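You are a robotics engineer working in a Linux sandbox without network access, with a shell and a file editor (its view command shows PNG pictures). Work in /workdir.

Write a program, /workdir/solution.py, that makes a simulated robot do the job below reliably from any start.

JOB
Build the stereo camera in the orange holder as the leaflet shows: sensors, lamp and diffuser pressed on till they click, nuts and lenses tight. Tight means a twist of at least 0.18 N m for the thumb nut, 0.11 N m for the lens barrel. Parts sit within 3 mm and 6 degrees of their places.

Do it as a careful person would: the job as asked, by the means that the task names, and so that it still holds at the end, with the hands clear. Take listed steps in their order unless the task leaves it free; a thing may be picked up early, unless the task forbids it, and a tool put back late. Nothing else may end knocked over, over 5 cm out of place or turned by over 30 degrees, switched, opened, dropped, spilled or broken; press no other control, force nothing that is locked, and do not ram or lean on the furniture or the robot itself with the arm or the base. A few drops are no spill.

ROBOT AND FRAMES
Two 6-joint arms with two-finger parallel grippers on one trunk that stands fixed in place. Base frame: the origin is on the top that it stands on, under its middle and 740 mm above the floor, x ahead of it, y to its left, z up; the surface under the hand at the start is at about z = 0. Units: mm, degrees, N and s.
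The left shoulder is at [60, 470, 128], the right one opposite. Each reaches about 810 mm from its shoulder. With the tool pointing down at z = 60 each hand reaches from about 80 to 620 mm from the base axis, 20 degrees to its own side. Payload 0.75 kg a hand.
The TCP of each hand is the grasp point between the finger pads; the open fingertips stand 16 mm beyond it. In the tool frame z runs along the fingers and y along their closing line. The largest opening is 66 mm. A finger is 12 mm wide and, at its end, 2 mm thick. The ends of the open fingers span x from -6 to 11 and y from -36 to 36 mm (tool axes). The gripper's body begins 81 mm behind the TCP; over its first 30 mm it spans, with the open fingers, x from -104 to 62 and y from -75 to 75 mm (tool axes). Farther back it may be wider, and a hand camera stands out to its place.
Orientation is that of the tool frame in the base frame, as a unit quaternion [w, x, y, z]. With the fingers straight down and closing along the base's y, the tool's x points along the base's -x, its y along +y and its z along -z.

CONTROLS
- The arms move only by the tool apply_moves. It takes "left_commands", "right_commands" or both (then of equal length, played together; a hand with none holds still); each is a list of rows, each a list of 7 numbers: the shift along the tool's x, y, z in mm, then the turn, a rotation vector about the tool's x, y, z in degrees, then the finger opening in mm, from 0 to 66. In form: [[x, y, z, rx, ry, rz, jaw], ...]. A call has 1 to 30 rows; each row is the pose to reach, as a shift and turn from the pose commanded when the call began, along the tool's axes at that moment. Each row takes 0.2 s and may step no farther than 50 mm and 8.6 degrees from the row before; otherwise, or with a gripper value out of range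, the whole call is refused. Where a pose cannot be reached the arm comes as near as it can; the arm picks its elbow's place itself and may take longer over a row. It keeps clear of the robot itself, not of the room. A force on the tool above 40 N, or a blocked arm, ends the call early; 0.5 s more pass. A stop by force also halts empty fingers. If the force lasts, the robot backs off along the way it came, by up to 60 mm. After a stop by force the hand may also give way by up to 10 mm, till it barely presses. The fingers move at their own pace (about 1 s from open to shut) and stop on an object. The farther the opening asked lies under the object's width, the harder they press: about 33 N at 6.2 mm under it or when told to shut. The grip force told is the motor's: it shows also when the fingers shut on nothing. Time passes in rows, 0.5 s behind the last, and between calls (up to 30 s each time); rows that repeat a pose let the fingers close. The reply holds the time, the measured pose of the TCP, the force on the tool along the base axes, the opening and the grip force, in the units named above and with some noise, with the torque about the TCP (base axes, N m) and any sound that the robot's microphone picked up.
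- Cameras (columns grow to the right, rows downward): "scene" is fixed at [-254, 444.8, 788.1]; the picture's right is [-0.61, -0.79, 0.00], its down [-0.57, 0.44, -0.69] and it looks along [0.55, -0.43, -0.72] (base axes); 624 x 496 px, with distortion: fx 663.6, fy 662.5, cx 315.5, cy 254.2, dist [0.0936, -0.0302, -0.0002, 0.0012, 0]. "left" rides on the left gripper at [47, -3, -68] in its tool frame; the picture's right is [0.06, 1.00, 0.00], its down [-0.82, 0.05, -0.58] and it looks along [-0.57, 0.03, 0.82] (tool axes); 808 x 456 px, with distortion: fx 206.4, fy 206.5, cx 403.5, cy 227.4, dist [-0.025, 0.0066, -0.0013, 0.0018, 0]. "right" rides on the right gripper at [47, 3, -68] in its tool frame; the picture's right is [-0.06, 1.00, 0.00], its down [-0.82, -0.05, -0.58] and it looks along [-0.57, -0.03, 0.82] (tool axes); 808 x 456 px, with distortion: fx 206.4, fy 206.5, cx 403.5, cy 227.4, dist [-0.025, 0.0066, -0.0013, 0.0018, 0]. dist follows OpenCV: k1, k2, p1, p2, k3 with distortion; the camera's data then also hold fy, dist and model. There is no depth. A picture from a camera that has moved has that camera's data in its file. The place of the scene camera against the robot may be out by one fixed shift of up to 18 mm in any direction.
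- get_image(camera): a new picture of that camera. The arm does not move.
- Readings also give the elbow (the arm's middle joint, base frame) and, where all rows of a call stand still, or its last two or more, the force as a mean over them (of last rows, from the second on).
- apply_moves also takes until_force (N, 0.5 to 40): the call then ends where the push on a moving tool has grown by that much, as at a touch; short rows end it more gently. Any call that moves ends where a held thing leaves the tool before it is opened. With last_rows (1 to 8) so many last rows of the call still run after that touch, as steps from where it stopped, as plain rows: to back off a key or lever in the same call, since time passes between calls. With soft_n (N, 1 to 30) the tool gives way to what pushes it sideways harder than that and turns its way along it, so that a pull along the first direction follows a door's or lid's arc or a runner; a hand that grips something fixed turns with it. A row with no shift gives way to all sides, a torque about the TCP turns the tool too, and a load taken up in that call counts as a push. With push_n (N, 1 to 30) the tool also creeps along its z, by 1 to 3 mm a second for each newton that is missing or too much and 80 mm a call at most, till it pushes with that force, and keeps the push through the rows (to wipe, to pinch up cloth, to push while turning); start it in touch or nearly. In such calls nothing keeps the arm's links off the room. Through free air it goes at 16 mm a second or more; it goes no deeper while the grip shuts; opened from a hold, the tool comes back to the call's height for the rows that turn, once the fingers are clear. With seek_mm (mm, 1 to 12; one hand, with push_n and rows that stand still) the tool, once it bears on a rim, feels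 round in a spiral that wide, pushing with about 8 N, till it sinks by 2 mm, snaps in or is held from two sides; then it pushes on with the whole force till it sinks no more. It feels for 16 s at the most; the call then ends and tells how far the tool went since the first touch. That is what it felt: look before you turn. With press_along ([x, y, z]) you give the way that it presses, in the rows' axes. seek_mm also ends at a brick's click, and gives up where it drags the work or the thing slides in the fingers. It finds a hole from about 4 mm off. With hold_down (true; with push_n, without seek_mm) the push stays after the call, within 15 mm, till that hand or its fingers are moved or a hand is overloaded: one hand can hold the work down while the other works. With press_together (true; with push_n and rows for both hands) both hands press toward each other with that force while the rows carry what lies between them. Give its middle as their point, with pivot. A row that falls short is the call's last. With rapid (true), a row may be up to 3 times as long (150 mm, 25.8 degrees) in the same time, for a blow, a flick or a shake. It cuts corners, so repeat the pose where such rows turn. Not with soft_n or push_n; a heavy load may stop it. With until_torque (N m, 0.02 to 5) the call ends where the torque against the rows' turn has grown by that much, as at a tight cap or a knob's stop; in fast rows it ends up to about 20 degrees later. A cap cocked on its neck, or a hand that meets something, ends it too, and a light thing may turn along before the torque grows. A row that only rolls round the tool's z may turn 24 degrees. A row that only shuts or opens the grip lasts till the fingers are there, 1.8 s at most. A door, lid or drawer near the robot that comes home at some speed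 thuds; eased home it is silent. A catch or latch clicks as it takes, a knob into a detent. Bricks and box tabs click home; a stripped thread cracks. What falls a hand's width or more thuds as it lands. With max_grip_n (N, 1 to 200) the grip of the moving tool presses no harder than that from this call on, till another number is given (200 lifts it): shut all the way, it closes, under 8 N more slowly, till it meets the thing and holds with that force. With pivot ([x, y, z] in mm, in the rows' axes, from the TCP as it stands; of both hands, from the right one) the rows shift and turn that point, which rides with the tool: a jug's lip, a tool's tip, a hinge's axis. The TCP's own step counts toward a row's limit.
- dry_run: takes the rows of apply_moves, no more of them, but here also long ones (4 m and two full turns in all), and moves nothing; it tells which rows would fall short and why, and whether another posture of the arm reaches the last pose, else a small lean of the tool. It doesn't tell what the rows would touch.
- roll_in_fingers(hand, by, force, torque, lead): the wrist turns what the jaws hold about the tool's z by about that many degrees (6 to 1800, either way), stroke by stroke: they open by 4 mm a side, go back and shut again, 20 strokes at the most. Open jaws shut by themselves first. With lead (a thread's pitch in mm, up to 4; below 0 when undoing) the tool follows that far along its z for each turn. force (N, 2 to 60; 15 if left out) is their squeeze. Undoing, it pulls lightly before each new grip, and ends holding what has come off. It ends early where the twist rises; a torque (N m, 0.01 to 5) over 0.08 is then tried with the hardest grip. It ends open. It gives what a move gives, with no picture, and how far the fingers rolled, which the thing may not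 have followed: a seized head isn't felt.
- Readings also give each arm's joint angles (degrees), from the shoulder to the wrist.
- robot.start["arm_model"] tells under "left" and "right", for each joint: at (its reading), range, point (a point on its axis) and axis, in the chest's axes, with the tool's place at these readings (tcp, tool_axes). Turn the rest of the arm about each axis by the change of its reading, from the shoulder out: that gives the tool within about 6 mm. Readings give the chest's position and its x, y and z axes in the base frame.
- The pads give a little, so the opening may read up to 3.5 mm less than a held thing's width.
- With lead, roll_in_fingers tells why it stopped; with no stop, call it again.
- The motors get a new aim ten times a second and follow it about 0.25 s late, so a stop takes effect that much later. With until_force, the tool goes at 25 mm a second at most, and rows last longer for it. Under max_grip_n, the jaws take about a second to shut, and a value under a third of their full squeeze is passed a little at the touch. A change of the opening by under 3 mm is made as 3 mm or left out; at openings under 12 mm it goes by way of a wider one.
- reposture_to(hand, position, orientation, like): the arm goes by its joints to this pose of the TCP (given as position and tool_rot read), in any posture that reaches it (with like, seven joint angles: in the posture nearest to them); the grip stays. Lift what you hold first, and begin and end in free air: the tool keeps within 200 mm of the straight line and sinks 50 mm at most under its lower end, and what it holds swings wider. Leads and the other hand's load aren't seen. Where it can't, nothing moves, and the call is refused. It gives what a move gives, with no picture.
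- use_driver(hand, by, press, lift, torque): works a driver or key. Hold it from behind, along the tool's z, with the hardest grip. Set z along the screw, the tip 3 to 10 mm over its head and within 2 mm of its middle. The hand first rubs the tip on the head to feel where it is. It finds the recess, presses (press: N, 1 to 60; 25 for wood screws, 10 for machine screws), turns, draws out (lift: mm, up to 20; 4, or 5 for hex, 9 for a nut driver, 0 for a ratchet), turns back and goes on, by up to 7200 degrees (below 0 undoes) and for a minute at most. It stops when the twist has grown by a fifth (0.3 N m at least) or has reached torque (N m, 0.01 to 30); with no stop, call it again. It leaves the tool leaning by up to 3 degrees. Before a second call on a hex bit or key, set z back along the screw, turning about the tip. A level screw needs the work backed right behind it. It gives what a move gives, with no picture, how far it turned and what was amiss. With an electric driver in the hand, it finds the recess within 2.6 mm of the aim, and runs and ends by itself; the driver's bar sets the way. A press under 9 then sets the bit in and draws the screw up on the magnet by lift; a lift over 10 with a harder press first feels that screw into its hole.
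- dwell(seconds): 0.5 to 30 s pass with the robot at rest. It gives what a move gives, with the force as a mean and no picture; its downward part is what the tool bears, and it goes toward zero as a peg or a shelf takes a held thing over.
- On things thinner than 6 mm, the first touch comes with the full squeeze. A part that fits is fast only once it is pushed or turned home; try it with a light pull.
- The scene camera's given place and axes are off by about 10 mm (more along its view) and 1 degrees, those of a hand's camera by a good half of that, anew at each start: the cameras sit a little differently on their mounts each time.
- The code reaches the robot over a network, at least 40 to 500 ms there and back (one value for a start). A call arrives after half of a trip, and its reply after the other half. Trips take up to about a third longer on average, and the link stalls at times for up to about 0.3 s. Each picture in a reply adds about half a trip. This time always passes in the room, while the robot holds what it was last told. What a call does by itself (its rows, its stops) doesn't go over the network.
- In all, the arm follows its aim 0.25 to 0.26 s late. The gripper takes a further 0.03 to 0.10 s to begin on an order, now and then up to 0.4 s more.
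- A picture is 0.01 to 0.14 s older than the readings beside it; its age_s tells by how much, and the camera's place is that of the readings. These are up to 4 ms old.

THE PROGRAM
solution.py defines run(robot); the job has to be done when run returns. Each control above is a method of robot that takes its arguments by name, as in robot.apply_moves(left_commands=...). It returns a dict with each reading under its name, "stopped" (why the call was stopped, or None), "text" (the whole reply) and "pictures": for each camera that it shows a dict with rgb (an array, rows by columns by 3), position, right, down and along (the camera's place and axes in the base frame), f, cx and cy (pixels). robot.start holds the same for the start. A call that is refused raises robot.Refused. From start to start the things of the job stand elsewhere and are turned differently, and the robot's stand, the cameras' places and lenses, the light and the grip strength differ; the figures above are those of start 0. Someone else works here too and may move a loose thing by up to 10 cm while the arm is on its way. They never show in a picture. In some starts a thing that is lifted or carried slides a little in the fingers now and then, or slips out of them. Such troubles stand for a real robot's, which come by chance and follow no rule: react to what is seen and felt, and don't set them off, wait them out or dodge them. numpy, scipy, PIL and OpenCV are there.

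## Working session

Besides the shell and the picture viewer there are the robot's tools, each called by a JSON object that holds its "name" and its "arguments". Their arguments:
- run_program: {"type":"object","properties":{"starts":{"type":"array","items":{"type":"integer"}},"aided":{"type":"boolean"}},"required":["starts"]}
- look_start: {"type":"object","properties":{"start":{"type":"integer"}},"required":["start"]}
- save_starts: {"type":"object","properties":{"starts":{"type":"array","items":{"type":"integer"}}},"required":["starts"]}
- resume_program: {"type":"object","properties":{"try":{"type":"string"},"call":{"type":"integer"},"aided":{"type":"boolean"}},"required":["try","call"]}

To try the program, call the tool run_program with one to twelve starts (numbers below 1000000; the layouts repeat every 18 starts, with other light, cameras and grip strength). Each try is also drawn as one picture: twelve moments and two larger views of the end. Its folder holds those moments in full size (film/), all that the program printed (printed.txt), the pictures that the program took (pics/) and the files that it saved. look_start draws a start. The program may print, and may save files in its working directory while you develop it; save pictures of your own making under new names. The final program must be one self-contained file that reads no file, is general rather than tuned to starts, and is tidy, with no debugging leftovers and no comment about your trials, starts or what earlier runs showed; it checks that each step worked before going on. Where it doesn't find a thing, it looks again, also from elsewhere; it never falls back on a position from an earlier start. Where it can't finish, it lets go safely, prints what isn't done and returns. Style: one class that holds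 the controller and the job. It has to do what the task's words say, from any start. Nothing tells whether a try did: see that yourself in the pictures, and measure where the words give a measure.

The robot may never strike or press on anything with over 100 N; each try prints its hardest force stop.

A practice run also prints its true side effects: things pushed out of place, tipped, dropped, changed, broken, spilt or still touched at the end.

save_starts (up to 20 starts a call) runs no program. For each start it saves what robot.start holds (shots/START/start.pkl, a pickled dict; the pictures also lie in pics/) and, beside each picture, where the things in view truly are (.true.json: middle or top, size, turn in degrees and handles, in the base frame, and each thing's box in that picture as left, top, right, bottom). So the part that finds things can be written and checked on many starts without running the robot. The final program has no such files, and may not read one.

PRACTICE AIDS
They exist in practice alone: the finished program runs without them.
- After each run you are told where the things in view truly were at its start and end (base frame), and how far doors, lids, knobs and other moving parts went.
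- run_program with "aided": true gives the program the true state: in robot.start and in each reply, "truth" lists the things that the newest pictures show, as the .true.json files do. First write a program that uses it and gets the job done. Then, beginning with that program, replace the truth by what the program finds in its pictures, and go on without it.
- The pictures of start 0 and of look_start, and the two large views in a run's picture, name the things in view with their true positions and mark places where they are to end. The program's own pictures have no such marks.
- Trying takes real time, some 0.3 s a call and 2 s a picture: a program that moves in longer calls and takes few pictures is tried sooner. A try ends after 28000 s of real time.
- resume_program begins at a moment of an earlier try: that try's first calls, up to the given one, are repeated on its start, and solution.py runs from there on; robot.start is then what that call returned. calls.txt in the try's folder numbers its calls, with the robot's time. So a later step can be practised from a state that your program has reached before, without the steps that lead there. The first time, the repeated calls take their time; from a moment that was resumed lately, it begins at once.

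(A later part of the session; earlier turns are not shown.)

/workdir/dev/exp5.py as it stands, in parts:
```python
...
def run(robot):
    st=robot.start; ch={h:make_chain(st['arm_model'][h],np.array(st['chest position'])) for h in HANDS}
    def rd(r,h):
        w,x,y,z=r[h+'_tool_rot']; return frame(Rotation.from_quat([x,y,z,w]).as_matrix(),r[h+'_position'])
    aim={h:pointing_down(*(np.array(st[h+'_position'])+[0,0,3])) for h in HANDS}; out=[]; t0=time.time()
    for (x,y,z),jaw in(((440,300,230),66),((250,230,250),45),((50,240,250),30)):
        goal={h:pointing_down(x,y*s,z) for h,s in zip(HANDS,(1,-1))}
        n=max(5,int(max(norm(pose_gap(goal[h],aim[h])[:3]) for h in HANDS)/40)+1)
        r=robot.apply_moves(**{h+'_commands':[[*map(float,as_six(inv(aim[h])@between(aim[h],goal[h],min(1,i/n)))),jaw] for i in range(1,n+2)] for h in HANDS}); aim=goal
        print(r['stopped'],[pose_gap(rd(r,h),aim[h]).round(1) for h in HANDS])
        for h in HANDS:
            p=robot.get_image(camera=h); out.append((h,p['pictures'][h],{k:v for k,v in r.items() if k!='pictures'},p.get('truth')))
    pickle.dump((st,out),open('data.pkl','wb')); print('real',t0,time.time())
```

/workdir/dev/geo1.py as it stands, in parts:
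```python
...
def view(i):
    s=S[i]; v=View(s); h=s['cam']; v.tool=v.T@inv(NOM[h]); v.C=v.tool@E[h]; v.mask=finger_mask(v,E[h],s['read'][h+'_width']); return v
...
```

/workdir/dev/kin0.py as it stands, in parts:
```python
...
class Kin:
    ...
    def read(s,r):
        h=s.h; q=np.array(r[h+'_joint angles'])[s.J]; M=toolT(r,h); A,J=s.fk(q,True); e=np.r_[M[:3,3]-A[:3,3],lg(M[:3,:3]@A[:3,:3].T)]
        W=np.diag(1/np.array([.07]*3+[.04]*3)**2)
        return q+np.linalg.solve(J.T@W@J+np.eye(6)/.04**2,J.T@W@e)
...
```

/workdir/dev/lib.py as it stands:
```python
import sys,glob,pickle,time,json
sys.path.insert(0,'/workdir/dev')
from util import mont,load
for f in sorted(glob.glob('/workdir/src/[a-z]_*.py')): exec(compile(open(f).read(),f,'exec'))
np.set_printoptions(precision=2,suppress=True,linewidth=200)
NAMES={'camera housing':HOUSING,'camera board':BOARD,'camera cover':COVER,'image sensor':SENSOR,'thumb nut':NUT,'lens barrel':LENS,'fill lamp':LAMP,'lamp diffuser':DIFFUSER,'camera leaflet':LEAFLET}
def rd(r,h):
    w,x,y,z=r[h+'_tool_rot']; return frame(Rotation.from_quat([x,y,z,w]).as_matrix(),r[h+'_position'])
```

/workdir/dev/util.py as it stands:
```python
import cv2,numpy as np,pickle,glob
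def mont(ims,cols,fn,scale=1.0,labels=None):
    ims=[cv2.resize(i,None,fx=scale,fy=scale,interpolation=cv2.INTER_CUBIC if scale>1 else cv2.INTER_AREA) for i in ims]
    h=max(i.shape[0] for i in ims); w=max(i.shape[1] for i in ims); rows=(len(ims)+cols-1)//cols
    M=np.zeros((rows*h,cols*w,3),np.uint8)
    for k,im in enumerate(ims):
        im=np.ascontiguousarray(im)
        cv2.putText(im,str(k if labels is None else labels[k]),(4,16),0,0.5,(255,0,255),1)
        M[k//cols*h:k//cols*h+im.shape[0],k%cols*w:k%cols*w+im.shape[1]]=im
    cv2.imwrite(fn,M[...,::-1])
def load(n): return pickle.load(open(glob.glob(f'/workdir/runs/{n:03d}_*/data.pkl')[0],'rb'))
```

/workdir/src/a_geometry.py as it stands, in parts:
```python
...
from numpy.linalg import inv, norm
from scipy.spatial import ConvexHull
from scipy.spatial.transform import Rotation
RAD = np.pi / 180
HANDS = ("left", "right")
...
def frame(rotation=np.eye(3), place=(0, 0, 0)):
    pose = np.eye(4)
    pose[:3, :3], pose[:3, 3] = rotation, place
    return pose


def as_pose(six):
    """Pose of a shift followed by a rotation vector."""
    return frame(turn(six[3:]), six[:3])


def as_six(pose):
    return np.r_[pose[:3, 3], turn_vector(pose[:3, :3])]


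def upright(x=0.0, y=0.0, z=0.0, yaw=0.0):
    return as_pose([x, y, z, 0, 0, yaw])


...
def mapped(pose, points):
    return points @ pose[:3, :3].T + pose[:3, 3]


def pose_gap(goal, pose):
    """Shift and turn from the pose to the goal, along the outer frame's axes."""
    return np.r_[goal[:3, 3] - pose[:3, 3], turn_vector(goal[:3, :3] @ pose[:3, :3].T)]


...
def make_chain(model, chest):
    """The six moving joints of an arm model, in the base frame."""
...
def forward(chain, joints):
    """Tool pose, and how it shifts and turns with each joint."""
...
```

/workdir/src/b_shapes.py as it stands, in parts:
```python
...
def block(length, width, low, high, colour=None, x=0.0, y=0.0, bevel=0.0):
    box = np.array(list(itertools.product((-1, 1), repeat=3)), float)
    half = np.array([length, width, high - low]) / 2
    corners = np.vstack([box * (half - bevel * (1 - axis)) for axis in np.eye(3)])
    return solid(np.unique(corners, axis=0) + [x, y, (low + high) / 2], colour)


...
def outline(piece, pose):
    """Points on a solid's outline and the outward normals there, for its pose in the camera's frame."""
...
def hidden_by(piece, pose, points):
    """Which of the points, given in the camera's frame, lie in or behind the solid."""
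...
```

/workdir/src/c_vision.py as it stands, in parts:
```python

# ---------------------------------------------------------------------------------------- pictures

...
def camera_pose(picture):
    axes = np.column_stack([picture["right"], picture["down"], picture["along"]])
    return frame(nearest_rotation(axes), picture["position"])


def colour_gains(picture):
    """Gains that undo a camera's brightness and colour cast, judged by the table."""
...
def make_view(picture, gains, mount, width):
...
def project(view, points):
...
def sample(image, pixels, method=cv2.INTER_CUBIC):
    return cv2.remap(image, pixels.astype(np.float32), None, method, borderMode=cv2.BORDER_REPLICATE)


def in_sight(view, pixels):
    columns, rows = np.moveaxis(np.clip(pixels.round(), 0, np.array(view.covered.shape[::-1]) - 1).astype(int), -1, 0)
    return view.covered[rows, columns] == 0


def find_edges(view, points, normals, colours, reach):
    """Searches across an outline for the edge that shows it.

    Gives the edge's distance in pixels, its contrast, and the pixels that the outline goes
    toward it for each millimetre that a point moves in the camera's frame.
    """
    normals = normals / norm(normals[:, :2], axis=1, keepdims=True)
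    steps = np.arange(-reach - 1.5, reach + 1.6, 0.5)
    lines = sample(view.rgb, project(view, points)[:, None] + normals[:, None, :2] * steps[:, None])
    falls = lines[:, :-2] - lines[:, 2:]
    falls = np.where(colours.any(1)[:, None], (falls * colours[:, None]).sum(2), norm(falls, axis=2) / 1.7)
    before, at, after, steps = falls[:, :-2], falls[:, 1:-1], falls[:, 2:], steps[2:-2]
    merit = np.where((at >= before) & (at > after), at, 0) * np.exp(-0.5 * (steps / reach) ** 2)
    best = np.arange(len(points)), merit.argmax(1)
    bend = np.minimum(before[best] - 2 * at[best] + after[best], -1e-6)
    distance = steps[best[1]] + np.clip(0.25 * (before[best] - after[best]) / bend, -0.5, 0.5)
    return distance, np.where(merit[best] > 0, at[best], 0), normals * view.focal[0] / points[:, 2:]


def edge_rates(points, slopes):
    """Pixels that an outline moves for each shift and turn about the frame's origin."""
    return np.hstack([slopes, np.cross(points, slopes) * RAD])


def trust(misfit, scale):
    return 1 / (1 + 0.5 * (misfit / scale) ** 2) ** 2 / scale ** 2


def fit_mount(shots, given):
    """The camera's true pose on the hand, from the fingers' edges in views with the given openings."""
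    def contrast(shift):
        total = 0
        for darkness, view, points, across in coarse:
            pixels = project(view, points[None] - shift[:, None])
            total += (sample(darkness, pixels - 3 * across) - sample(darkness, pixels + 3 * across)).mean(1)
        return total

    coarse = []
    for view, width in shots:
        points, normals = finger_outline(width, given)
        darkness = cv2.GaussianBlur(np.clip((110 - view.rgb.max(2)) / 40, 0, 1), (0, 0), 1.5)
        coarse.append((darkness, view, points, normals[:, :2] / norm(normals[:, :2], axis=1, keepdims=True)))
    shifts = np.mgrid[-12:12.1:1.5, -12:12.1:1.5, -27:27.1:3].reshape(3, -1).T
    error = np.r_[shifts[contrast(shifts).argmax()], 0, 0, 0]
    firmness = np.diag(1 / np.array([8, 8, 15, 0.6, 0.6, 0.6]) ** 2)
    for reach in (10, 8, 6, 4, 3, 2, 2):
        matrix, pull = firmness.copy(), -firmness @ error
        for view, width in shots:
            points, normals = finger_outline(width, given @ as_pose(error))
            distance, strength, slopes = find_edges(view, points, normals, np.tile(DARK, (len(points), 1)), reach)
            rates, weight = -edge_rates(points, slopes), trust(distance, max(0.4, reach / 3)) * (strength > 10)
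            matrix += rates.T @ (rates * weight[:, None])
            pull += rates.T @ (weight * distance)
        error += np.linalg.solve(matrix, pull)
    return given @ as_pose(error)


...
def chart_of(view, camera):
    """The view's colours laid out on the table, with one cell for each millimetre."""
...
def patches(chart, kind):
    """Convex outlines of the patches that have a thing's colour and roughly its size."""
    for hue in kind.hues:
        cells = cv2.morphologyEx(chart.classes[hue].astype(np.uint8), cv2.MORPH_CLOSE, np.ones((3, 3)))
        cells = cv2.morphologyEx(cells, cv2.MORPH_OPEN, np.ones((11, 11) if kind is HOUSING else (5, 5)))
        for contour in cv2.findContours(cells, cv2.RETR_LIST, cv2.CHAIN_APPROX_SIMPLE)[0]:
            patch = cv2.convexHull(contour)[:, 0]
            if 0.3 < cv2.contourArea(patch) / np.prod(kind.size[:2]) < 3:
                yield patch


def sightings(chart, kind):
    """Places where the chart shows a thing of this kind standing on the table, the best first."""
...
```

```bash
cd /workdir; python3 - <<'E'
s=open('src/c_vision.py').read()
a=s.index('def find_edges'); b=s.index('def edge_rates')
s=s[:a]+'''def edge_slopes(view, points, normals):
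    """Pixels that an outline goes outward for each millimetre that a point moves in the camera's frame."""
    return normals / norm(normals[:, :2], axis=1, keepdims=True) * view.focal[0] / points[:, 2:]


def find_edges(view, points, normals, colours, reach):
    """Searches across an outline for the edge that shows it; gives its distance in pixels and its contrast."""
    across = normals[:, :2] / norm(normals[:, :2], axis=1, keepdims=True)
    span = np.ceil(np.max(reach)) + 1.5
    steps = np.arange(-span, span + 0.1, 0.5)
    lines = sample(view.rgb, project(view, points)[:, None] + across[:, None] * steps[:, None])
    falls = lines[:, :-2] - lines[:, 2:]
    falls = np.where(colours.any(1)[:, None], (falls * colours[:, None]).sum(2), norm(falls, axis=2) / 1.7)
    before, at, after, steps = falls[:, :-2], falls[:, 1:-1], falls[:, 2:], steps[2:-2]
    off = np.abs(steps) / np.reshape(reach, (-1, 1))
    merit = np.where((at >= before) & (at > after) & (off <= 1.1), at, 0) * np.exp(-0.7 * off ** 2)
    best = np.arange(len(points)), merit.argmax(1)
    bend = np.minimum(before[best] - 2 * at[best] + after[best], -1e-6)
    distance = steps[best[1]] + np.clip(0.25 * (before[best] - after[best]) / bend, -0.5, 0.5)
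    return distance, np.where(merit[best] > 0, at[best], 0)


'''+s[b:]
s=s.replace('''            distance, strength, slopes = find_edges(view, points, normals, np.tile(DARK, (len(points), 1)), reach)
            rates, weight = -edge_rates(points, slopes), trust(distance, max(0.4, reach / 3)) * (strength > 10)
''','''            distance, strength = find_edges(view, points, normals, np.tile(DARK, (len(points), 1)), reach)
            rates = -edge_rates(points, edge_slopes(view, points, normals))
            weight = trust(distance, max(0.4, reach / 3)) * (strength > 10)
''')
s=s.replace('''        cells = cv2.morphologyEx(cells, cv2.MORPH_OPEN, np.ones((11, 11) if kind is HOUSING else (5, 5)))''','''        cells = cv2.morphologyEx(cells, cv2.MORPH_OPEN, np.ones((11, 11) if kind is HOUSING else (3, 3)))''')
open('src/c_vision.py','w').write(s)
s=open('src/a_geometry.py').read()
s=s.replace('from scipy.spatial import ConvexHull','from scipy.linalg import block_diag\nfrom scipy.spatial import ConvexHull')
s+='''

def read_joints(chain, reply, hand):
    """Joint angles that agree best with both the read angles and the read pose of the tool."""
    joints = np.array(reply[hand + "_joint angles"], float)[chain.used]
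    w, x, y, z = reply[hand + "_tool_rot"]
    pose, jacobian = forward(chain, joints)
    gap = pose_gap(frame(Rotation.from_quat([x, y, z, w]).as_matrix(), reply[hand + "_position"]), pose)
    weighted = jacobian.T * [0.3, 0.3, 0.3, 1, 1, 1]
    return joints + np.linalg.solve(weighted @ jacobian + np.eye(6), weighted @ gap)
'''
open('src/a_geometry.py','w').write(s)
E
cat > src/d_estimate.py <<'E'


# ----------------------------------------------------------------------------------------- the job

# Standard deviations: of an arm's joint zeros and foot, of what these leave unexplained at the tool,
# of the camera's mount, and of a part that stands, is held, or sits in the assembly.
ARM_DOUBT = [2.0] * 6 + [4.0] * 3
SWAY_DOUBT = np.array([0.25, 0.25, 0.25, 0.12, 0.12, 0.08])
MOUNT_DOUBT = [0.2, 0.2, 0.3, 0.15, 0.15, 0.1]
STANDING_DOUBT = [40, 40, 0.01, 0.01, 0.01, 25]
HELD_DOUBT = [2.0, 0.7, 1.0, 1.5, 1.5, 2.0]

Fit = namedtuple("Fit", "state doubt support")


class CameraBuilder:
    """Controls both arms and does the job.

    Arms, cameras and parts are nodes of one tree: each has a carrier (None for the table), a base
    pose on it, and a slot in one vector of small corrections that the hand cameras' pictures refine.
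    """

    def __init__(self, robot):
        self.robot = robot
        self.state, self.doubt = np.zeros(0), np.zeros((0, 0))
        self.arms = [self.make_arm(hand) for hand in HANDS]
        self.holder = self.make_node(HOLDER)
        self.parts = [self.make_node(kind) for kind in
                      (HOUSING, BOARD, SENSOR, SENSOR, COVER, NUT, NUT, LENS, LENS, LAMP, DIFFUSER)]
        self.leaflet = None
        self.note(robot.start)

    # ------------------------------------------------------------------------- where things are

    def make_node(self, kind=None, carrier=None, base=None, doubt=STANDING_DOUBT):
        slot = np.arange(len(doubt)) + len(self.state)
        self.state = np.r_[self.state, np.zeros(len(doubt))]
        self.doubt = block_diag(self.doubt, np.diag(np.square(doubt)))
        return SimpleNamespace(kind=kind, carrier=carrier, base=base, slot=slot, chain=None)

    def make_arm(self, hand):
        start = self.robot.start
        arm = self.make_node(doubt=ARM_DOUBT)
        arm.hand, arm.gains = hand, colour_gains(start["pictures"][hand])
        arm.chain = make_chain(start["arm_model"][hand], np.array(start["chest position"]))
        arm.joints = read_joints(arm.chain, start, hand)
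        arm.aim = arm.looked_from = forward(arm.chain, arm.joints)[0]
        arm.jaw = arm.width = min(start[hand + "_width"], 66.0)
        given = inv(arm.aim) @ camera_pose(start["pictures"][hand])
        mount = fit_mount([(make_view(start["pictures"][hand], arm.gains, given, arm.width), arm.width)], given)
        arm.tool = self.make_node(None, arm, np.eye(4), SWAY_DOUBT)
        arm.camera = self.make_node(None, arm.tool, mount, MOUNT_DOUBT)
        return arm

    def attach(self, node, carrier, base, doubt):
        """Forgets where a node was and takes it to be at the base pose on its carrier."""
        node.carrier, node.base = carrier, base
        self.state[node.slot] = 0
        self.doubt[node.slot] = self.doubt[:, node.slot] = 0
        self.doubt[node.slot, node.slot] = np.square(doubt)

    def locate(self, node, state):
        """A node's pose in the base frame, and how it shifts and turns with each correction."""
        if node is None:
            return np.eye(4), np.zeros((6, len(state)))
        error = state[node.slot]
        outer, rates = self.locate(node.carrier, state)
        if node.chain:
            pose, rates[:, node.slot[:6]] = forward(node.chain, node.joints + error[:6])
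            rates[:3, node.slot[6:]] = np.eye(3)
            return upright(*error[6:]) @ pose, rates
        pose = outer @ node.base @ as_pose(error)
        rates[:3] += np.cross(rates[3:].T, pose[:3, 3] - outer[:3, 3]).T * RAD
        rates[:3, node.slot[:3]] = rates[3:, node.slot[3:]] = (outer @ node.base)[:3, :3]
        return pose, rates

    def pose(self, node):
        return self.locate(node, self.state)[0]

    def picture(self, arm):
        """A new view from the arm's camera."""
        picture = self.robot.get_image(camera=arm.hand)["pictures"][arm.hand]
        return self.view_of(arm, picture)

    def view_of(self, arm, picture):
        """The view in a picture just taken. The sway known from the last one fades with the way since."""
        here = forward(arm.chain, arm.joints)[0]
        kept = 0.9 * np.exp(-norm(pose_gap(here, arm.looked_from) / [200, 200, 200, 60, 60, 60]))
        slot, arm.looked_from = arm.tool.slot, here
        self.state[slot] *= kept
        self.doubt[slot] *= kept
        self.doubt[:, slot] *= kept
        self.doubt[slot, slot] += (1 - kept ** 2) * SWAY_DOUBT ** 2
        return make_view(picture, arm.gains, arm.camera.base, arm.width)

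    def measure(self, arm, view, nodes, state, reach):
        """Finds the edges of the nodes' solids in a view, near where the state puts them."""
        camera, camera_rates = self.locate(arm.camera, state)
        located = [self.locate(node, state) for node in nodes]
        pieces = [(k, piece, inv(camera) @ located[k][0]) for k, node in enumerate(nodes) for piece in node.kind.solids]
        drawn = [(k, piece, *outline(piece, pose)) for k, piece, pose in pieces if piece.colour]
        points, normals = (np.vstack([entry[column] for entry in drawn]) for column in (2, 3))
        group = np.repeat(np.arange(len(drawn)), [len(entry[2]) for entry in drawn])
        shown = (points[:, 2] > 15) & (np.abs(points[:, 0]) < 2.1 * points[:, 2]) & in_sight(view, project(view, points))
        for _, piece, pose in pieces:
            shown[shown] = ~hidden_by(piece, pose, points[shown])
        points, normals, group = points[shown], normals[shown], group[shown]
        if len(points) == 0:
            return None
        owner = np.array([entry[0] for entry in drawn])[group]
        spots, slopes = mapped(camera, points), edge_slopes(view, points, normals) @ camera[:3, :3].T
        rates = -edge_rates(spots - camera[:3, 3], slopes) @ camera_rates
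        for k, (pose, own_rates) in enumerate(located):
            rates[owner == k] += edge_rates(spots[owner == k] - pose[:3, 3], slopes[owner == k]) @ own_rates
        reach = np.clip(1.5 + 4 * np.sqrt((rates @ self.doubt * rates).sum(1)), 2, reach)
        colours = np.array([entry[1].colour for entry in drawn], np.float32)[group]
        distance, strength = find_edges(view, points, normals, colours, reach)
        return SimpleNamespace(points=points, owner=owner, group=group, rates=rates, reach=reach,
                               distance=distance, sharp=strength > 5)

    def fit(self, arm, view, nodes, state):
        """Refines all corrections from a view, starting at the given state; nothing is kept yet.

        Each solid counts as a few measurements only, and may look a little larger or smaller than it is.
        The support of a node is the share of its visible outline that lies on an edge.
        """
        count, firmness = len(state), inv(self.doubt)
        for reach in (12, 8, 5, 3, 2, 2):
            edges = self.measure(arm, view, nodes, state, reach)
            if edges is None:
                return Fit(self.state, self.doubt, np.zeros(len(nodes)))
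            _, group, sizes = np.unique(edges.group, return_inverse=True, return_counts=True)
            rates = np.hstack([edges.rates, np.eye(len(sizes))[group]])
            prior = block_diag(firmness, np.eye(len(sizes)) / 0.3 ** 2)
            pull = np.r_[firmness @ (self.state - state), np.zeros(len(sizes))]
            share, step = edges.sharp * np.minimum(0.6, 10 / sizes)[group], np.zeros(len(prior))
            for _ in range(4):
                weight = share * trust(edges.distance - rates @ step, np.maximum(0.4, (edges.reach - 1) / 2.5))
                matrix = prior + rates.T @ (rates * weight[:, None])
                step = np.linalg.solve(matrix, pull + rates.T @ (weight * edges.distance))
            state = state + step[:count]
        on_edge = edges.sharp & (np.abs(edges.distance - edges.rates @ step[:count]) < 1)
        support = np.bincount(edges.owner, on_edge, len(nodes)) / np.maximum(np.bincount(edges.owner, None, len(nodes)), 12)
        doubt = inv(matrix)[:count, :count]
        return Fit(state, (doubt + doubt.T) / 2, support)

    def note(self, reply):
        self.reply = reply
        for arm in self.arms:
            arm.joints = read_joints(arm.chain, reply, arm.hand)
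            arm.width = reply[arm.hand + "_width"]
E
cat >> dev/lib.py <<'E'
def overlay(c,arm,view,nodes,state,z=2):
    e=c.measure(arm,view,nodes,state,2); im=cv2.resize(np.clip(view.rgb,0,255).astype(np.uint8),None,fx=z,fy=z,interpolation=cv2.INTER_CUBIC)
    if e is not None:
        for u,g in zip(project(view,e.points),e.sharp&(np.abs(e.distance)<1)): cv2.circle(im,tuple(np.round(u*z+(z-1)/2).astype(int)),1,(0,255,0) if g else (255,0,255),-1)
    return im
E
cat > dev/t_fit.py <<'E'
from lib import *
D=load(4); S=D['shots']; c=CameraBuilder(SimpleNamespace(start=D['start']))
KIND=dict(housing=0,board=1,sensor=2,cover=4,nut=5,lens=7,lamp=9,diff=10)
ims=[]
for i,s in enumerate(S[:48]):
    if s['tag']=='jaw': continue
    arm=c.arms[s['cam']=='right']; c.note(s['read']); t0=time.time(); v=c.view_of(arm,s); ch=chart_of(v,c.pose(arm.camera))
    node=c.holder if s['tag']=='holder' else c.parts[KIND[s['tag']]]
    f=sightings(ch,node.kind); f=sorted([x for x in f if x.score>.6],key=lambda x:norm(x.pose[:2,3]-c.pose(arm.tool)[:2,3]))
    new=node.base is None
    if new and not f: print(i,s['tag'],'not seen'); continue
    if new: c.attach(node,None,f[0].pose,STANDING_DOUBT)
    nodes=[node]+[n for n in [c.holder]+c.parts if n.base is not None and n is not node and norm(c.pose(n)[:2,3]-c.pose(arm.tool)[:2,3])<250]
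    before=c.pose(arm.tool); F=c.fit(arm,v,nodes,c.state.copy()); c.state,c.doubt=F.state,F.doubt
    print(i,s['tag'][:5],round(f[0].score,2) if f else '-',F.support[:3],as_six(c.pose(node))[[0,1,5]].round(1),'d',pose_gap(c.pose(arm.tool),before).round(1),'sway',c.state[arm.tool.slot].round(1),round(time.time()-t0,1))
    if i in(10,19,38,39,40,44): ims.append(overlay(c,arm,v,nodes,c.state,3)[:700,850:1550])
for a in c.arms: print(c.state[a.slot],c.state[a.camera.slot])
mont(ims,3,'/workdir/v/a.png',.7)
E
cd dev; python3 t_fit.py
```

```text
6 housi 0.94 [0.65] [125.  180.9  49. ] d [-1.2 -2.6  3.5 -0.8  0.3  0.2] sway [-0. -0. -0.  0. -0. -0.] 0.1
7 housi 0.9 [0.35] [125.  180.6  48.8] d [-0.2 -0.1 -0.  -0.1 -0.  -0.2] sway [ 0. -0. -0.  0.  0.  0.] 0.1
8 housi 0.91 [0.41] [124.4 182.5  49.2] d [-0.5  1.9  0.1 -0.1  0.2  0.4] sway [ 0. -0. -0.  0.  0. -0.] 0.1
9 housi 0.95 [0.48] [124.2 182.5  49.3] d [-0.2 -0.1 -0.   0.   0.  -0. ] sway [ 0. -0. -0.  0.  0.  0.] 0.1
10 housi 0.93 [0.44] [124.6 181.9  49.3] d [ 0.4 -0.6 -0.  -0.1 -0.1  0. ] sway [ 0. -0.  0.  0.  0.  0.] 0.1
11 housi 0.94 [0.77] [124.5 179.6  48.7] d [-0.4 -2.  -0.5 -0.1 -0.1 -0.6] sway [ 0.1 -0.1  0.1  0.   0.   0. ] 0.1
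12 board 0.96 [0.66 0.  ] [313.2 203.  122.5] d [ 2.1 -2.  -1.5  0.3  0.3 -0.5] sway [ 0.  -0.   0.2 -0.   0.1  0. ] 0.1
13 board 0.97 [0.83 0.  ] [311.  200.4 122.3] d [-1.3 -3.8 -0.8 -0.1  0.  -0.3] sway [-0.1 -0.4  0.2  0.1 -0.   0. ] 0.1
14 board 0.97 [0.84 0.  ] [311.5 198.8 121.4] d [ 0.5 -2.3 -1.4  0.4  0.2 -1. ] sway [ 0.1 -0.2  0.5 -0.1 -0.   0.1] 0.1
15 board 0.98 [0.94 0.04] [311.3 198.9 121.3] d [-0.1  0.1 -0.6  0.3  0.1 -0.1] sway [-0.  -0.1  0.5 -0.1 -0.1  0. ] 0.1
16 board 0.97 [0.46 0.12] [310.6 200.8 120.9] d [-1.8  1.2  0.6 -0.   0.2 -0.4] sway [ 0.4 -0.   0.3 -0.   0.1 -0. ] 0.1
17 senso 0.87 [0.85 0.04] [409.5 119.6 123.4] d [ 0.1  0.1  0.1 -0.  -0.   0. ] sway [ 0. -0.  0. -0.  0. -0.] 0.1
18 senso 0.92 [0.97 0.  ] [409.4 119.8 123.2] d [ 0.2  0.5  0.4 -0.  -0.1 -0.1] sway [-0.2  0.1 -0.1 -0.  -0.   0. ] 0.1
19 senso 0.9 [0.83 0.02] [413.5 123.6 123.9] d [3.9 4.2 0.2 0.  0.  0.7] sway [-0.   0.2 -0.1 -0.1 -0.  -0. ] 0.1
20 holde 0.97 [0.77 0.   0.  ] [336.5 -25.9  86.7] d [ 0.1  0.   0.   0.  -0.   0. ] sway [-0.  0. -0. -0.  0. -0.] 0.1
21 holde 0.98 [0.57 0.32 0.05] [337.5 -24.7  86.9] d [ 1.4  0.9  0.4  0.2 -0.1  0.2] sway [-0.1  0.1 -0.2 -0.1  0.  -0. ] 0.1
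22 holde 0.61 [0.5  0.17 0.  ] [338.  -24.7  87. ] d [ 0.1 -0.  -0.3  0.1 -0.1  0. ] sway [ 0.1 -0.   0.  -0.1 -0.1  0. ] 0.1
23 holde 0.99 [0.37 0.42 0.03] [347.2 -19.4  88.1] d [ 8.2  5.7  0.3  0.2 -0.1  1.1] sway [-0.1  0.1 -0.2 -0.1 -0.1 -0. ] 0.1
24 holde 0.97 [0.5  0.11 0.  ] [346.  -20.1  87.9] d [-1.  -1.1 -0.1 -0.1 -0.1 -0. ] sway [-0.1 -0.  -0.1  0.1 -0.1 -0. ] 0.2
31 cover 0.98 [0.91 0.  ] [ 369.9 -239.6   92.7] d [-7.1  4.5  0.8  1.7  2.2 -1.5] sway [-0. -0. -0. -0.  0. -0.] 0.1
32 cover 0.99 [0.93 0.98] [ 374.5 -245.7   92.5] d [ 5.  -6.3 -0.2 -0.   0.1 -0.4] sway [-0.  -0.1  0.1 -0.  -0.   0. ] 0.1
33 cover 0.99 [0.91 0.93] [ 373.1 -246.4   92.4] d [-1.2 -0.9  0.   0.1  0.1 -0.1] sway [ 0.  -0.1 -0.  -0.  -0.   0. ] 0.1
34 cover 0.9 [0.89 0.73] [ 374.6 -246.1   92.6] d [ 1.7  0.5 -0.2 -0.1  0.1  0.3] sway [-0.  -0.1  0.1 -0.   0.  -0.1] 0.1
35 cover 0.97 [0.85 1.  ] [ 375.5 -246.    92.7] d [ 0.9  0.2 -0.3 -0.   0.1  0.1] sway [-0.1 -0.1  0.2 -0.  -0.  -0.1] 0.1
36 cover 0.98 [0.98 0.76] [ 377.9 -248.    92.9] d [ 2.6 -2.3  0.2  0.5  0.   0. ] sway [-0.  -0.  -0.  -0.1 -0.  -0. ] 0.1
37 nut 0.96 [0.94 0.9  0.78] [233.9 -73.6  86.3] d [ 1.3  0.1 -0.2 -0.1 -0.1  0. ] sway [-0.   0.   0.1  0.1  0.   0. ] 0.1
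38 nut 0.92 [0.92 0.83 0.92] [233.9 -73.7  86.5] d [-0.2 -0.  -0.2 -0.  -0.   0. ] sway [0.1 0.1 0.2 0.1 0.  0. ] 0.1
39 diff 0.98 [1.   0.86 0.94] [ 212.1 -125.8   87.5] d [ 0.2  0.1  0.   0.   0.  -0. ] sway [-0.   0.   0.1  0.1  0.   0. ] 0.1
40 diff 0.95 [1.   0.82 0.58] [ 212.  -125.9   87.6] d [-0.2 -0.  -0.4 -0.1  0.1 -0. ] sway [0.1 0.1 0.3 0.1 0.1 0. ] 0.1
41 lens 0.9 [0.96 0.94 0.  ] [ 176.9 -362.1  100.8] d [-0.   0.   0.4  0.   0.  -0. ] sway [ 0.1  0.   0.  -0.   0.   0. ] 0.1
42 lens 0.89 [0.92] [ 176.9 -362.1   98.6] d [ 0.1  0.1  0.4  0.   0.  -0. ] sway [ 0.  0. -0. -0.  0.  0.] 0.0
43 lamp not seen
44 lamp 0.6 [0.97 0.58 0.35] [471.7  -7.3  93.9] d [ 0.2  0.1 -0.4  0.  -0.1  0.1] sway [ 0.1 -0.1  0.2  0.1  0.  -0.1] 0.1
45 holde 0.99 [0.98 0.24 0.37] [348.9 -21.8  88.4] d [-0.3 -0.1  0.2 -0.1 -0.  -0. ] sway [ 0.2 -0.   0.   0.1  0.1  0. ] 0.1
46 holde 1.0 [0.88 0.29 0.37] [348.9 -21.7  88.4] d [ 0.1 -0.  -0.1 -0.1 -0.   0. ] sway [ 0.  -0.1  0.   0.1  0.1  0. ] 0.1
47 holde 0.99 [0.83 0.   0.  ] [349.  -21.7  88.4] d [-0.1  0.  -0.   0.  -0.1 -0. ] sway [ 0.1 -0.1  0.  -0.  -0.1  0. ] 0.1
[-1.4   0.9  -2.01  0.1   1.08 -1.43 -1.42 -4.05 -1.69] [-0.1  -0.39 -0.36 -0.04 -0.17 -0.01]
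[-2.52  0.26 -0.29  3.06  1.46 -2.6   0.94  3.85  0.37] [-0.   -0.08 -0.12 -0.02  0.01 -0.01]
```

View /workdir/v/a.png

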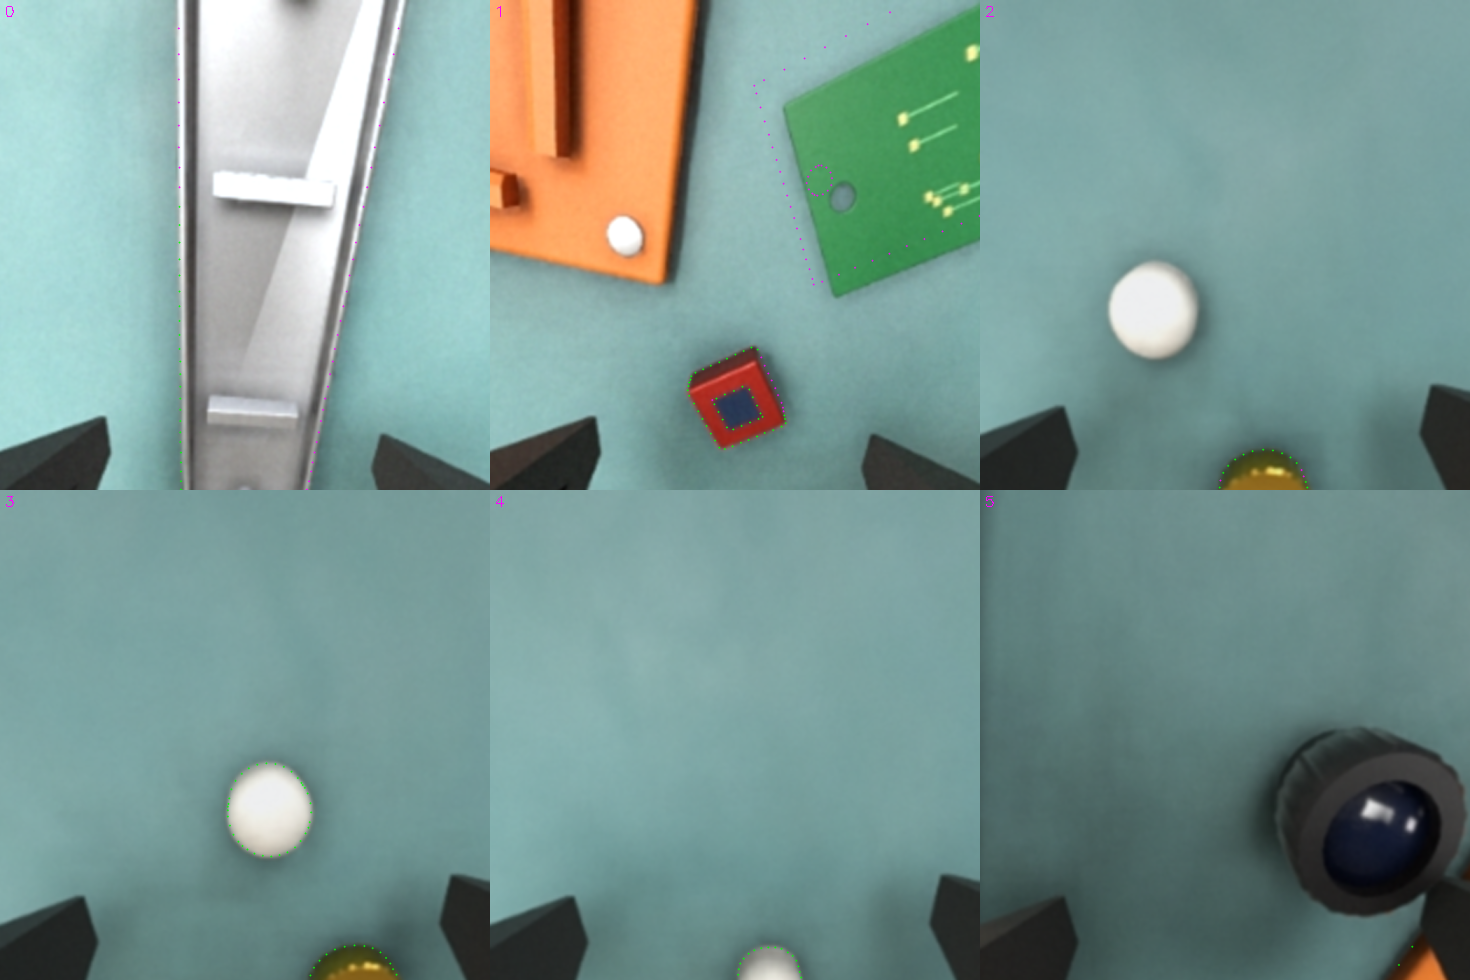

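```bash
cd /workdir; cat > /tmp/v2.py <<'E'
import sys; sys.path.insert(0,'/workdir/dev')
from util import *
S=load(4)['shots']
ims=[cv2.resize(S[i]['rgb'][y:y+110,x:x+130],None,fx=4,fy=4,interpolation=cv2.INTER_LANCZOS4) for i,x,y in ((10,335,200),(9,230,0),(16,480,0))]
ims.append(cv2.resize(S[11]['rgb'][20:240,144:664],None,fx=2,fy=2,interpolation=cv2.INTER_LANCZOS4))
ims.append(cv2.resize(S[8]['rgb'][20:240,274:534],None,fx=2,fy=2,interpolation=cv2.INTER_LANCZOS4))
cv2.imwrite('v/a.png',np.vstack([np.hstack(ims[:3]),np.hstack(ims[3:])])[...,::-1])
E
python3 /tmp/v2.py
```

```text
(no output)
```

View /workdir/v/a.png

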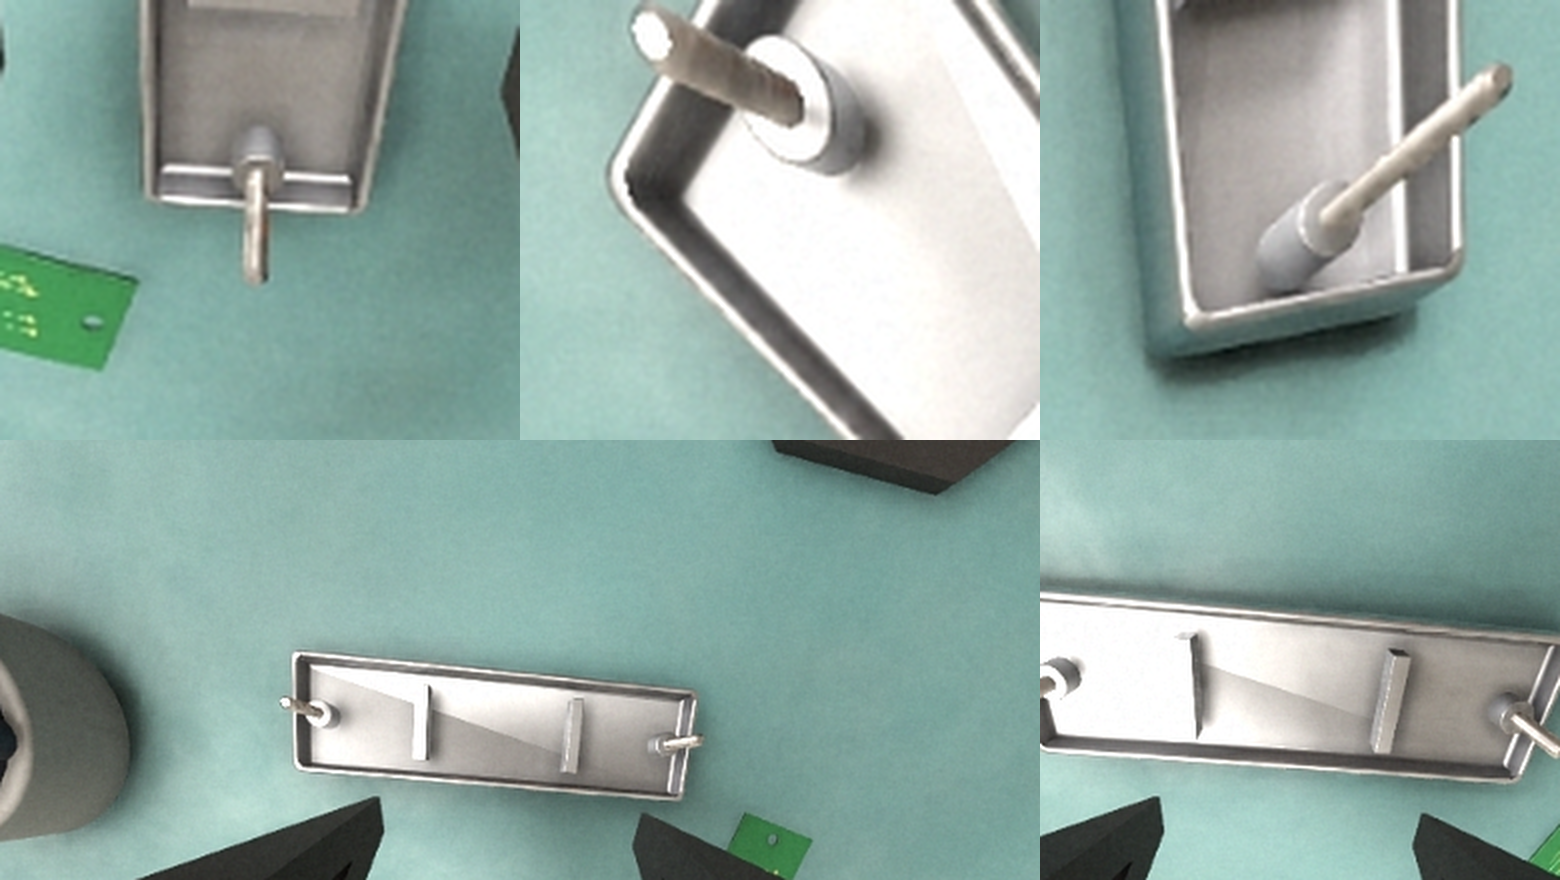

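```bash
cd /workdir; cat > dev/t_fit2.py <<'E'
from lib import *
import copy
D=load(4); S=D['shots']; c=CameraBuilder(SimpleNamespace(start=D['start']))
KIND=dict(housing=0,board=1,sensor=2,cover=4,nut=5,lens=7,lamp=9,diff=10)
def go(c,ids,verbose=True,ims=None):
  out=[]
  for i in ids:
    s=S[i]; arm=c.arms[s['cam']=='right']; c.note(s['read']); v=c.view_of(arm,s)
    node=c.holder if s['tag']=='holder' else c.parts[KIND[s['tag']]]
    if node.base is None:
        f=sightings(chart_of(v,c.pose(arm.camera)),node.kind); f=sorted([x for x in f if x.score>.6],key=lambda x:norm(x.pose[:2,3]-c.pose(arm.tool)[:2,3])); c.attach(node,None,f[0].pose,STANDING_DOUBT)
    nodes=[node]+[n for n in [c.holder]+c.parts if n.base is not None and n is not node and norm(c.pose(n)[:2,3]-c.pose(arm.tool)[:2,3])<250]
    F=c.fit(arm,v,nodes,c.state.copy()); c.state,c.doubt=F.state,F.doubt; out.append(F.support[0])
    if verbose: print(i,s['tag'][:5],F.support[:3],as_six(c.pose(node))[[0,1,5]].round(1),'sway',c.state[arm.tool.slot].round(1))
    if ims is not None: ims.append(overlay(c,arm,v,nodes,c.state,3))
  return np.array(out)
go(c,[20,21,22,23,24,12,13,14,15,16,17,18,19]); print(c.state[c.arms[0].slot])
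for H in(12,14,15,16,17,18,20):
    d=copy.deepcopy(c); d.parts[0].kind=HOUSING._replace(solids=[block(190,54,H-2.5,H,SILVER,bevel=.8),block(189,53,0,H-1.5)]+HOUSING.solids[2:])
    ims=[]; print(H,go(d,[11,6,7,8,9,10],False,ims),as_six(d.pose(d.parts[0]))[[0,1,5]])
    if H==16: mont([ims[0][200:700,800:1600],ims[4][:500,600:1400]],2,'/workdir/v/a.png')
E
cd dev; python3 t_fit2.py
```

```text
20 holde [0.92] [339.2 -18.3  88.1] sway [-0. -0. -0. -0.  0.  0.]
21 holde [0.73] [339.1 -18.5  89.3] sway [-0.1 -0.   0.   0.  -0.   0. ]
22 holde [0.53] [339.5 -19.5  89.1] sway [ 0.1 -0.1  0.   0.  -0.   0.1]
23 holde [0.98] [337.7 -19.6  89.2] sway [-0.1 -0.  -0.1  0.  -0.   0. ]
24 holde [0.92] [336.6 -27.1  89.7] sway [-0.  -0.   0.3 -0.  -0.   0. ]
12 board [0.9  0.86] [300.1 199.5 121.4] sway [ 0.1  0.   0.2 -0.   0.1 -0. ]
13 board [0.9  0.95] [298.9 198.7 121.2] sway [ 0.   0.   0.2 -0.1  0.   0. ]
14 board [0.94 0.81] [300.8 200.2 121.6] sway [ 0.2 -0.1 -0.   0.   0.1  0. ]
15 board [0.95 0.  ] [300.8 200.4 121.6] sway [ 0.1 -0.   0.1 -0.  -0.  -0. ]
16 board [0.91] [300.9 200.8 121.6] sway [ 0.1 -0.   0.   0.   0.  -0. ]
17 senso [0.87 0.89 0.82] [398.7 114.4 124.3] sway [-0.1 -0.   0.1 -0.   0.1  0. ]
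18 senso [0.98 0.57 1.  ] [399.1 115.1 124.3] sway [-0.2 -0.1  0.   0.  -0.   0. ]
19 senso [0.85 0.98 0.96] [399.  115.1 124.3] sway [ 0.1 -0.1  0.   0.1  0.   0. ]
[ 2.72  0.07 -0.58 -1.09  0.59  2.02  0.29  0.08 -1.47]Traceback (most recent call last):
  File "/workdir/dev/t_fit2.py", line 20, in <module>
    ims=[]; print(H,go(d,[11,6,7,8,9,10],False,ims),as_six(d.pose(d.parts[0]))[[0,1,5]])
                    ~~^^^^^^^^^^^^^^^^^^^^^^^^^^^^^
  File "/workdir/dev/t_fit2.py", line 11, in go
    f=sightings(chart_of(v,c.pose(arm.camera)),node.kind); f=sorted([x for x in f if x.score>.6],key=lambda x:norm(x.pose[:2,3]-c.pose(arm.tool)[:2,3])); c.attach(node,None,f[0].pose,STANDING_DOUBT)
  File "/workdir/src/c_vision.py", line 203, in sightings
    pose[:2, 3] += middle - centroid(shadow(chart, kind, pose))
                                     ~~~~~~^^^^^^^^^^^^^^^^^^^
  File "/workdir/src/c_vision.py", line 153, in shadow
    body = kind.solids[:2 if kind in (HOUSING, LENS) else 1]
                             ^^^^^^^^^^^^^^^^^^^^^^^
ValueError: The truth value of an array with more than one element is ambiguous. Use a.any() or a.all()
```

```bash
cd /workdir; python3 - <<'E'
s=open('src/c_vision.py').read()
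s=s.replace('kind.solids[:2 if kind in (HOUSING, LENS) else 1]','kind.solids[:2 if kind.name in ("housing", "lens") else 1]')
open('src/c_vision.py','w').write(s)
s=open('src/d_estimate.py').read()
s=s.replace('''# of the camera's mount, and of a part that stands, is held, or sits in the assembly.
ARM_DOUBT = [2.0] * 6 + [4.0] * 3''','''# of the camera's mount, and of a part that stands or is held. The left arm's foot fixes the frame.
ARM_DOUBT = dict(left=[0.01, 2, 2, 2, 2, 2, 0.01, 0.01, 4], right=[2.5, 2, 2, 2, 2, 2, 12, 12, 4])''').replace('doubt=ARM_DOUBT)','doubt=ARM_DOUBT[hand])')
open('src/d_estimate.py','w').write(s)
s=open('dev/t_fit2.py').read()
s=s.replace("go(c,[20,21,22,23,24,12,13,14,15,16,17,18,19]);","I=[];go(c,[20,21,22,23,24,12,13,14,15,16,17,18,19],True,I); mont([I[1][:750,500:1900],I[2][:750,500:1900]],1,'/workdir/v/b.png');")
open('dev/t_fit2.py','w').write(s)
E
cd dev; python3 t_fit2.py
```

```text
20 holde [0.92] [339.6 -17.9  88.2] sway [-0. -0. -0. -0.  0.  0.]
21 holde [0.72] [339.5 -18.2  89.3] sway [-0.1 -0.   0.   0.  -0.   0. ]
22 holde [0.53] [340.7 -18.7  89.2] sway [ 0.1 -0.1  0.   0.  -0.   0.1]
23 holde [0.99] [340.5 -17.9  89.5] sway [-0.1 -0.  -0.1  0.  -0.   0. ]
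24 holde [0.93] [344.9 -22.5  90.6] sway [-0.  -0.   0.3 -0.  -0.   0. ]
12 board [0.9  0.82] [314.  212.6 124.4] sway [ 0.1  0.   0.3 -0.   0.1 -0. ]
13 board [0.89 0.93] [313.9 212.9 124.4] sway [ 0.1  0.1  0.2 -0.1  0.   0. ]
14 board [0.94 0.79] [313.9 212.8 124.4] sway [ 0.1 -0.   0.  -0.   0.   0. ]
15 board [0.95 0.  ] [313.8 212.9 124.4] sway [ 0.  -0.   0.1 -0.  -0.  -0. ]
16 board [0.91] [313.6 213.1 124.4] sway [ 0.1 -0.  -0.   0.   0.  -0. ]
17 senso [0.87 0.87 0.82] [415.2 131.2 127. ] sway [-0.1 -0.1  0.1 -0.   0.1  0. ]
18 senso [0.98 0.57 1.  ] [415.1 131.4 126.9] sway [-0.1 -0.2  0.   0.  -0.   0. ]
19 senso [0.85 0.92 0.96] [415.1 131.5 127. ] sway [ 0.2 -0.1  0.   0.   0.   0. ]
[ 0.    0.07 -0.53 -1.1   0.53  1.97 -0.   -0.   -1.26]
12 [0.83 0.86 0.6  0.67 0.83 0.82] [133.73 189.35  50.63]
14 [0.82 0.84 0.52 0.67 0.77 0.81] [133.68 189.13  50.63]
15 [0.69 0.74 0.36 0.65 0.67 0.63] [133.79 189.19  50.61]
16 [0.65 0.71 0.22 0.42 0.58 0.49] [133.99 189.5   50.62]
17 [0.54 0.54 0.13 0.3  0.36 0.41] [134.11 189.83  50.69]
18 [0.4  0.39 0.22 0.37 0.33 0.38] [133.8  189.3   50.58]
20 [0.4  0.19 0.19 0.36 0.29 0.12] [133.8  189.33  50.59]
```

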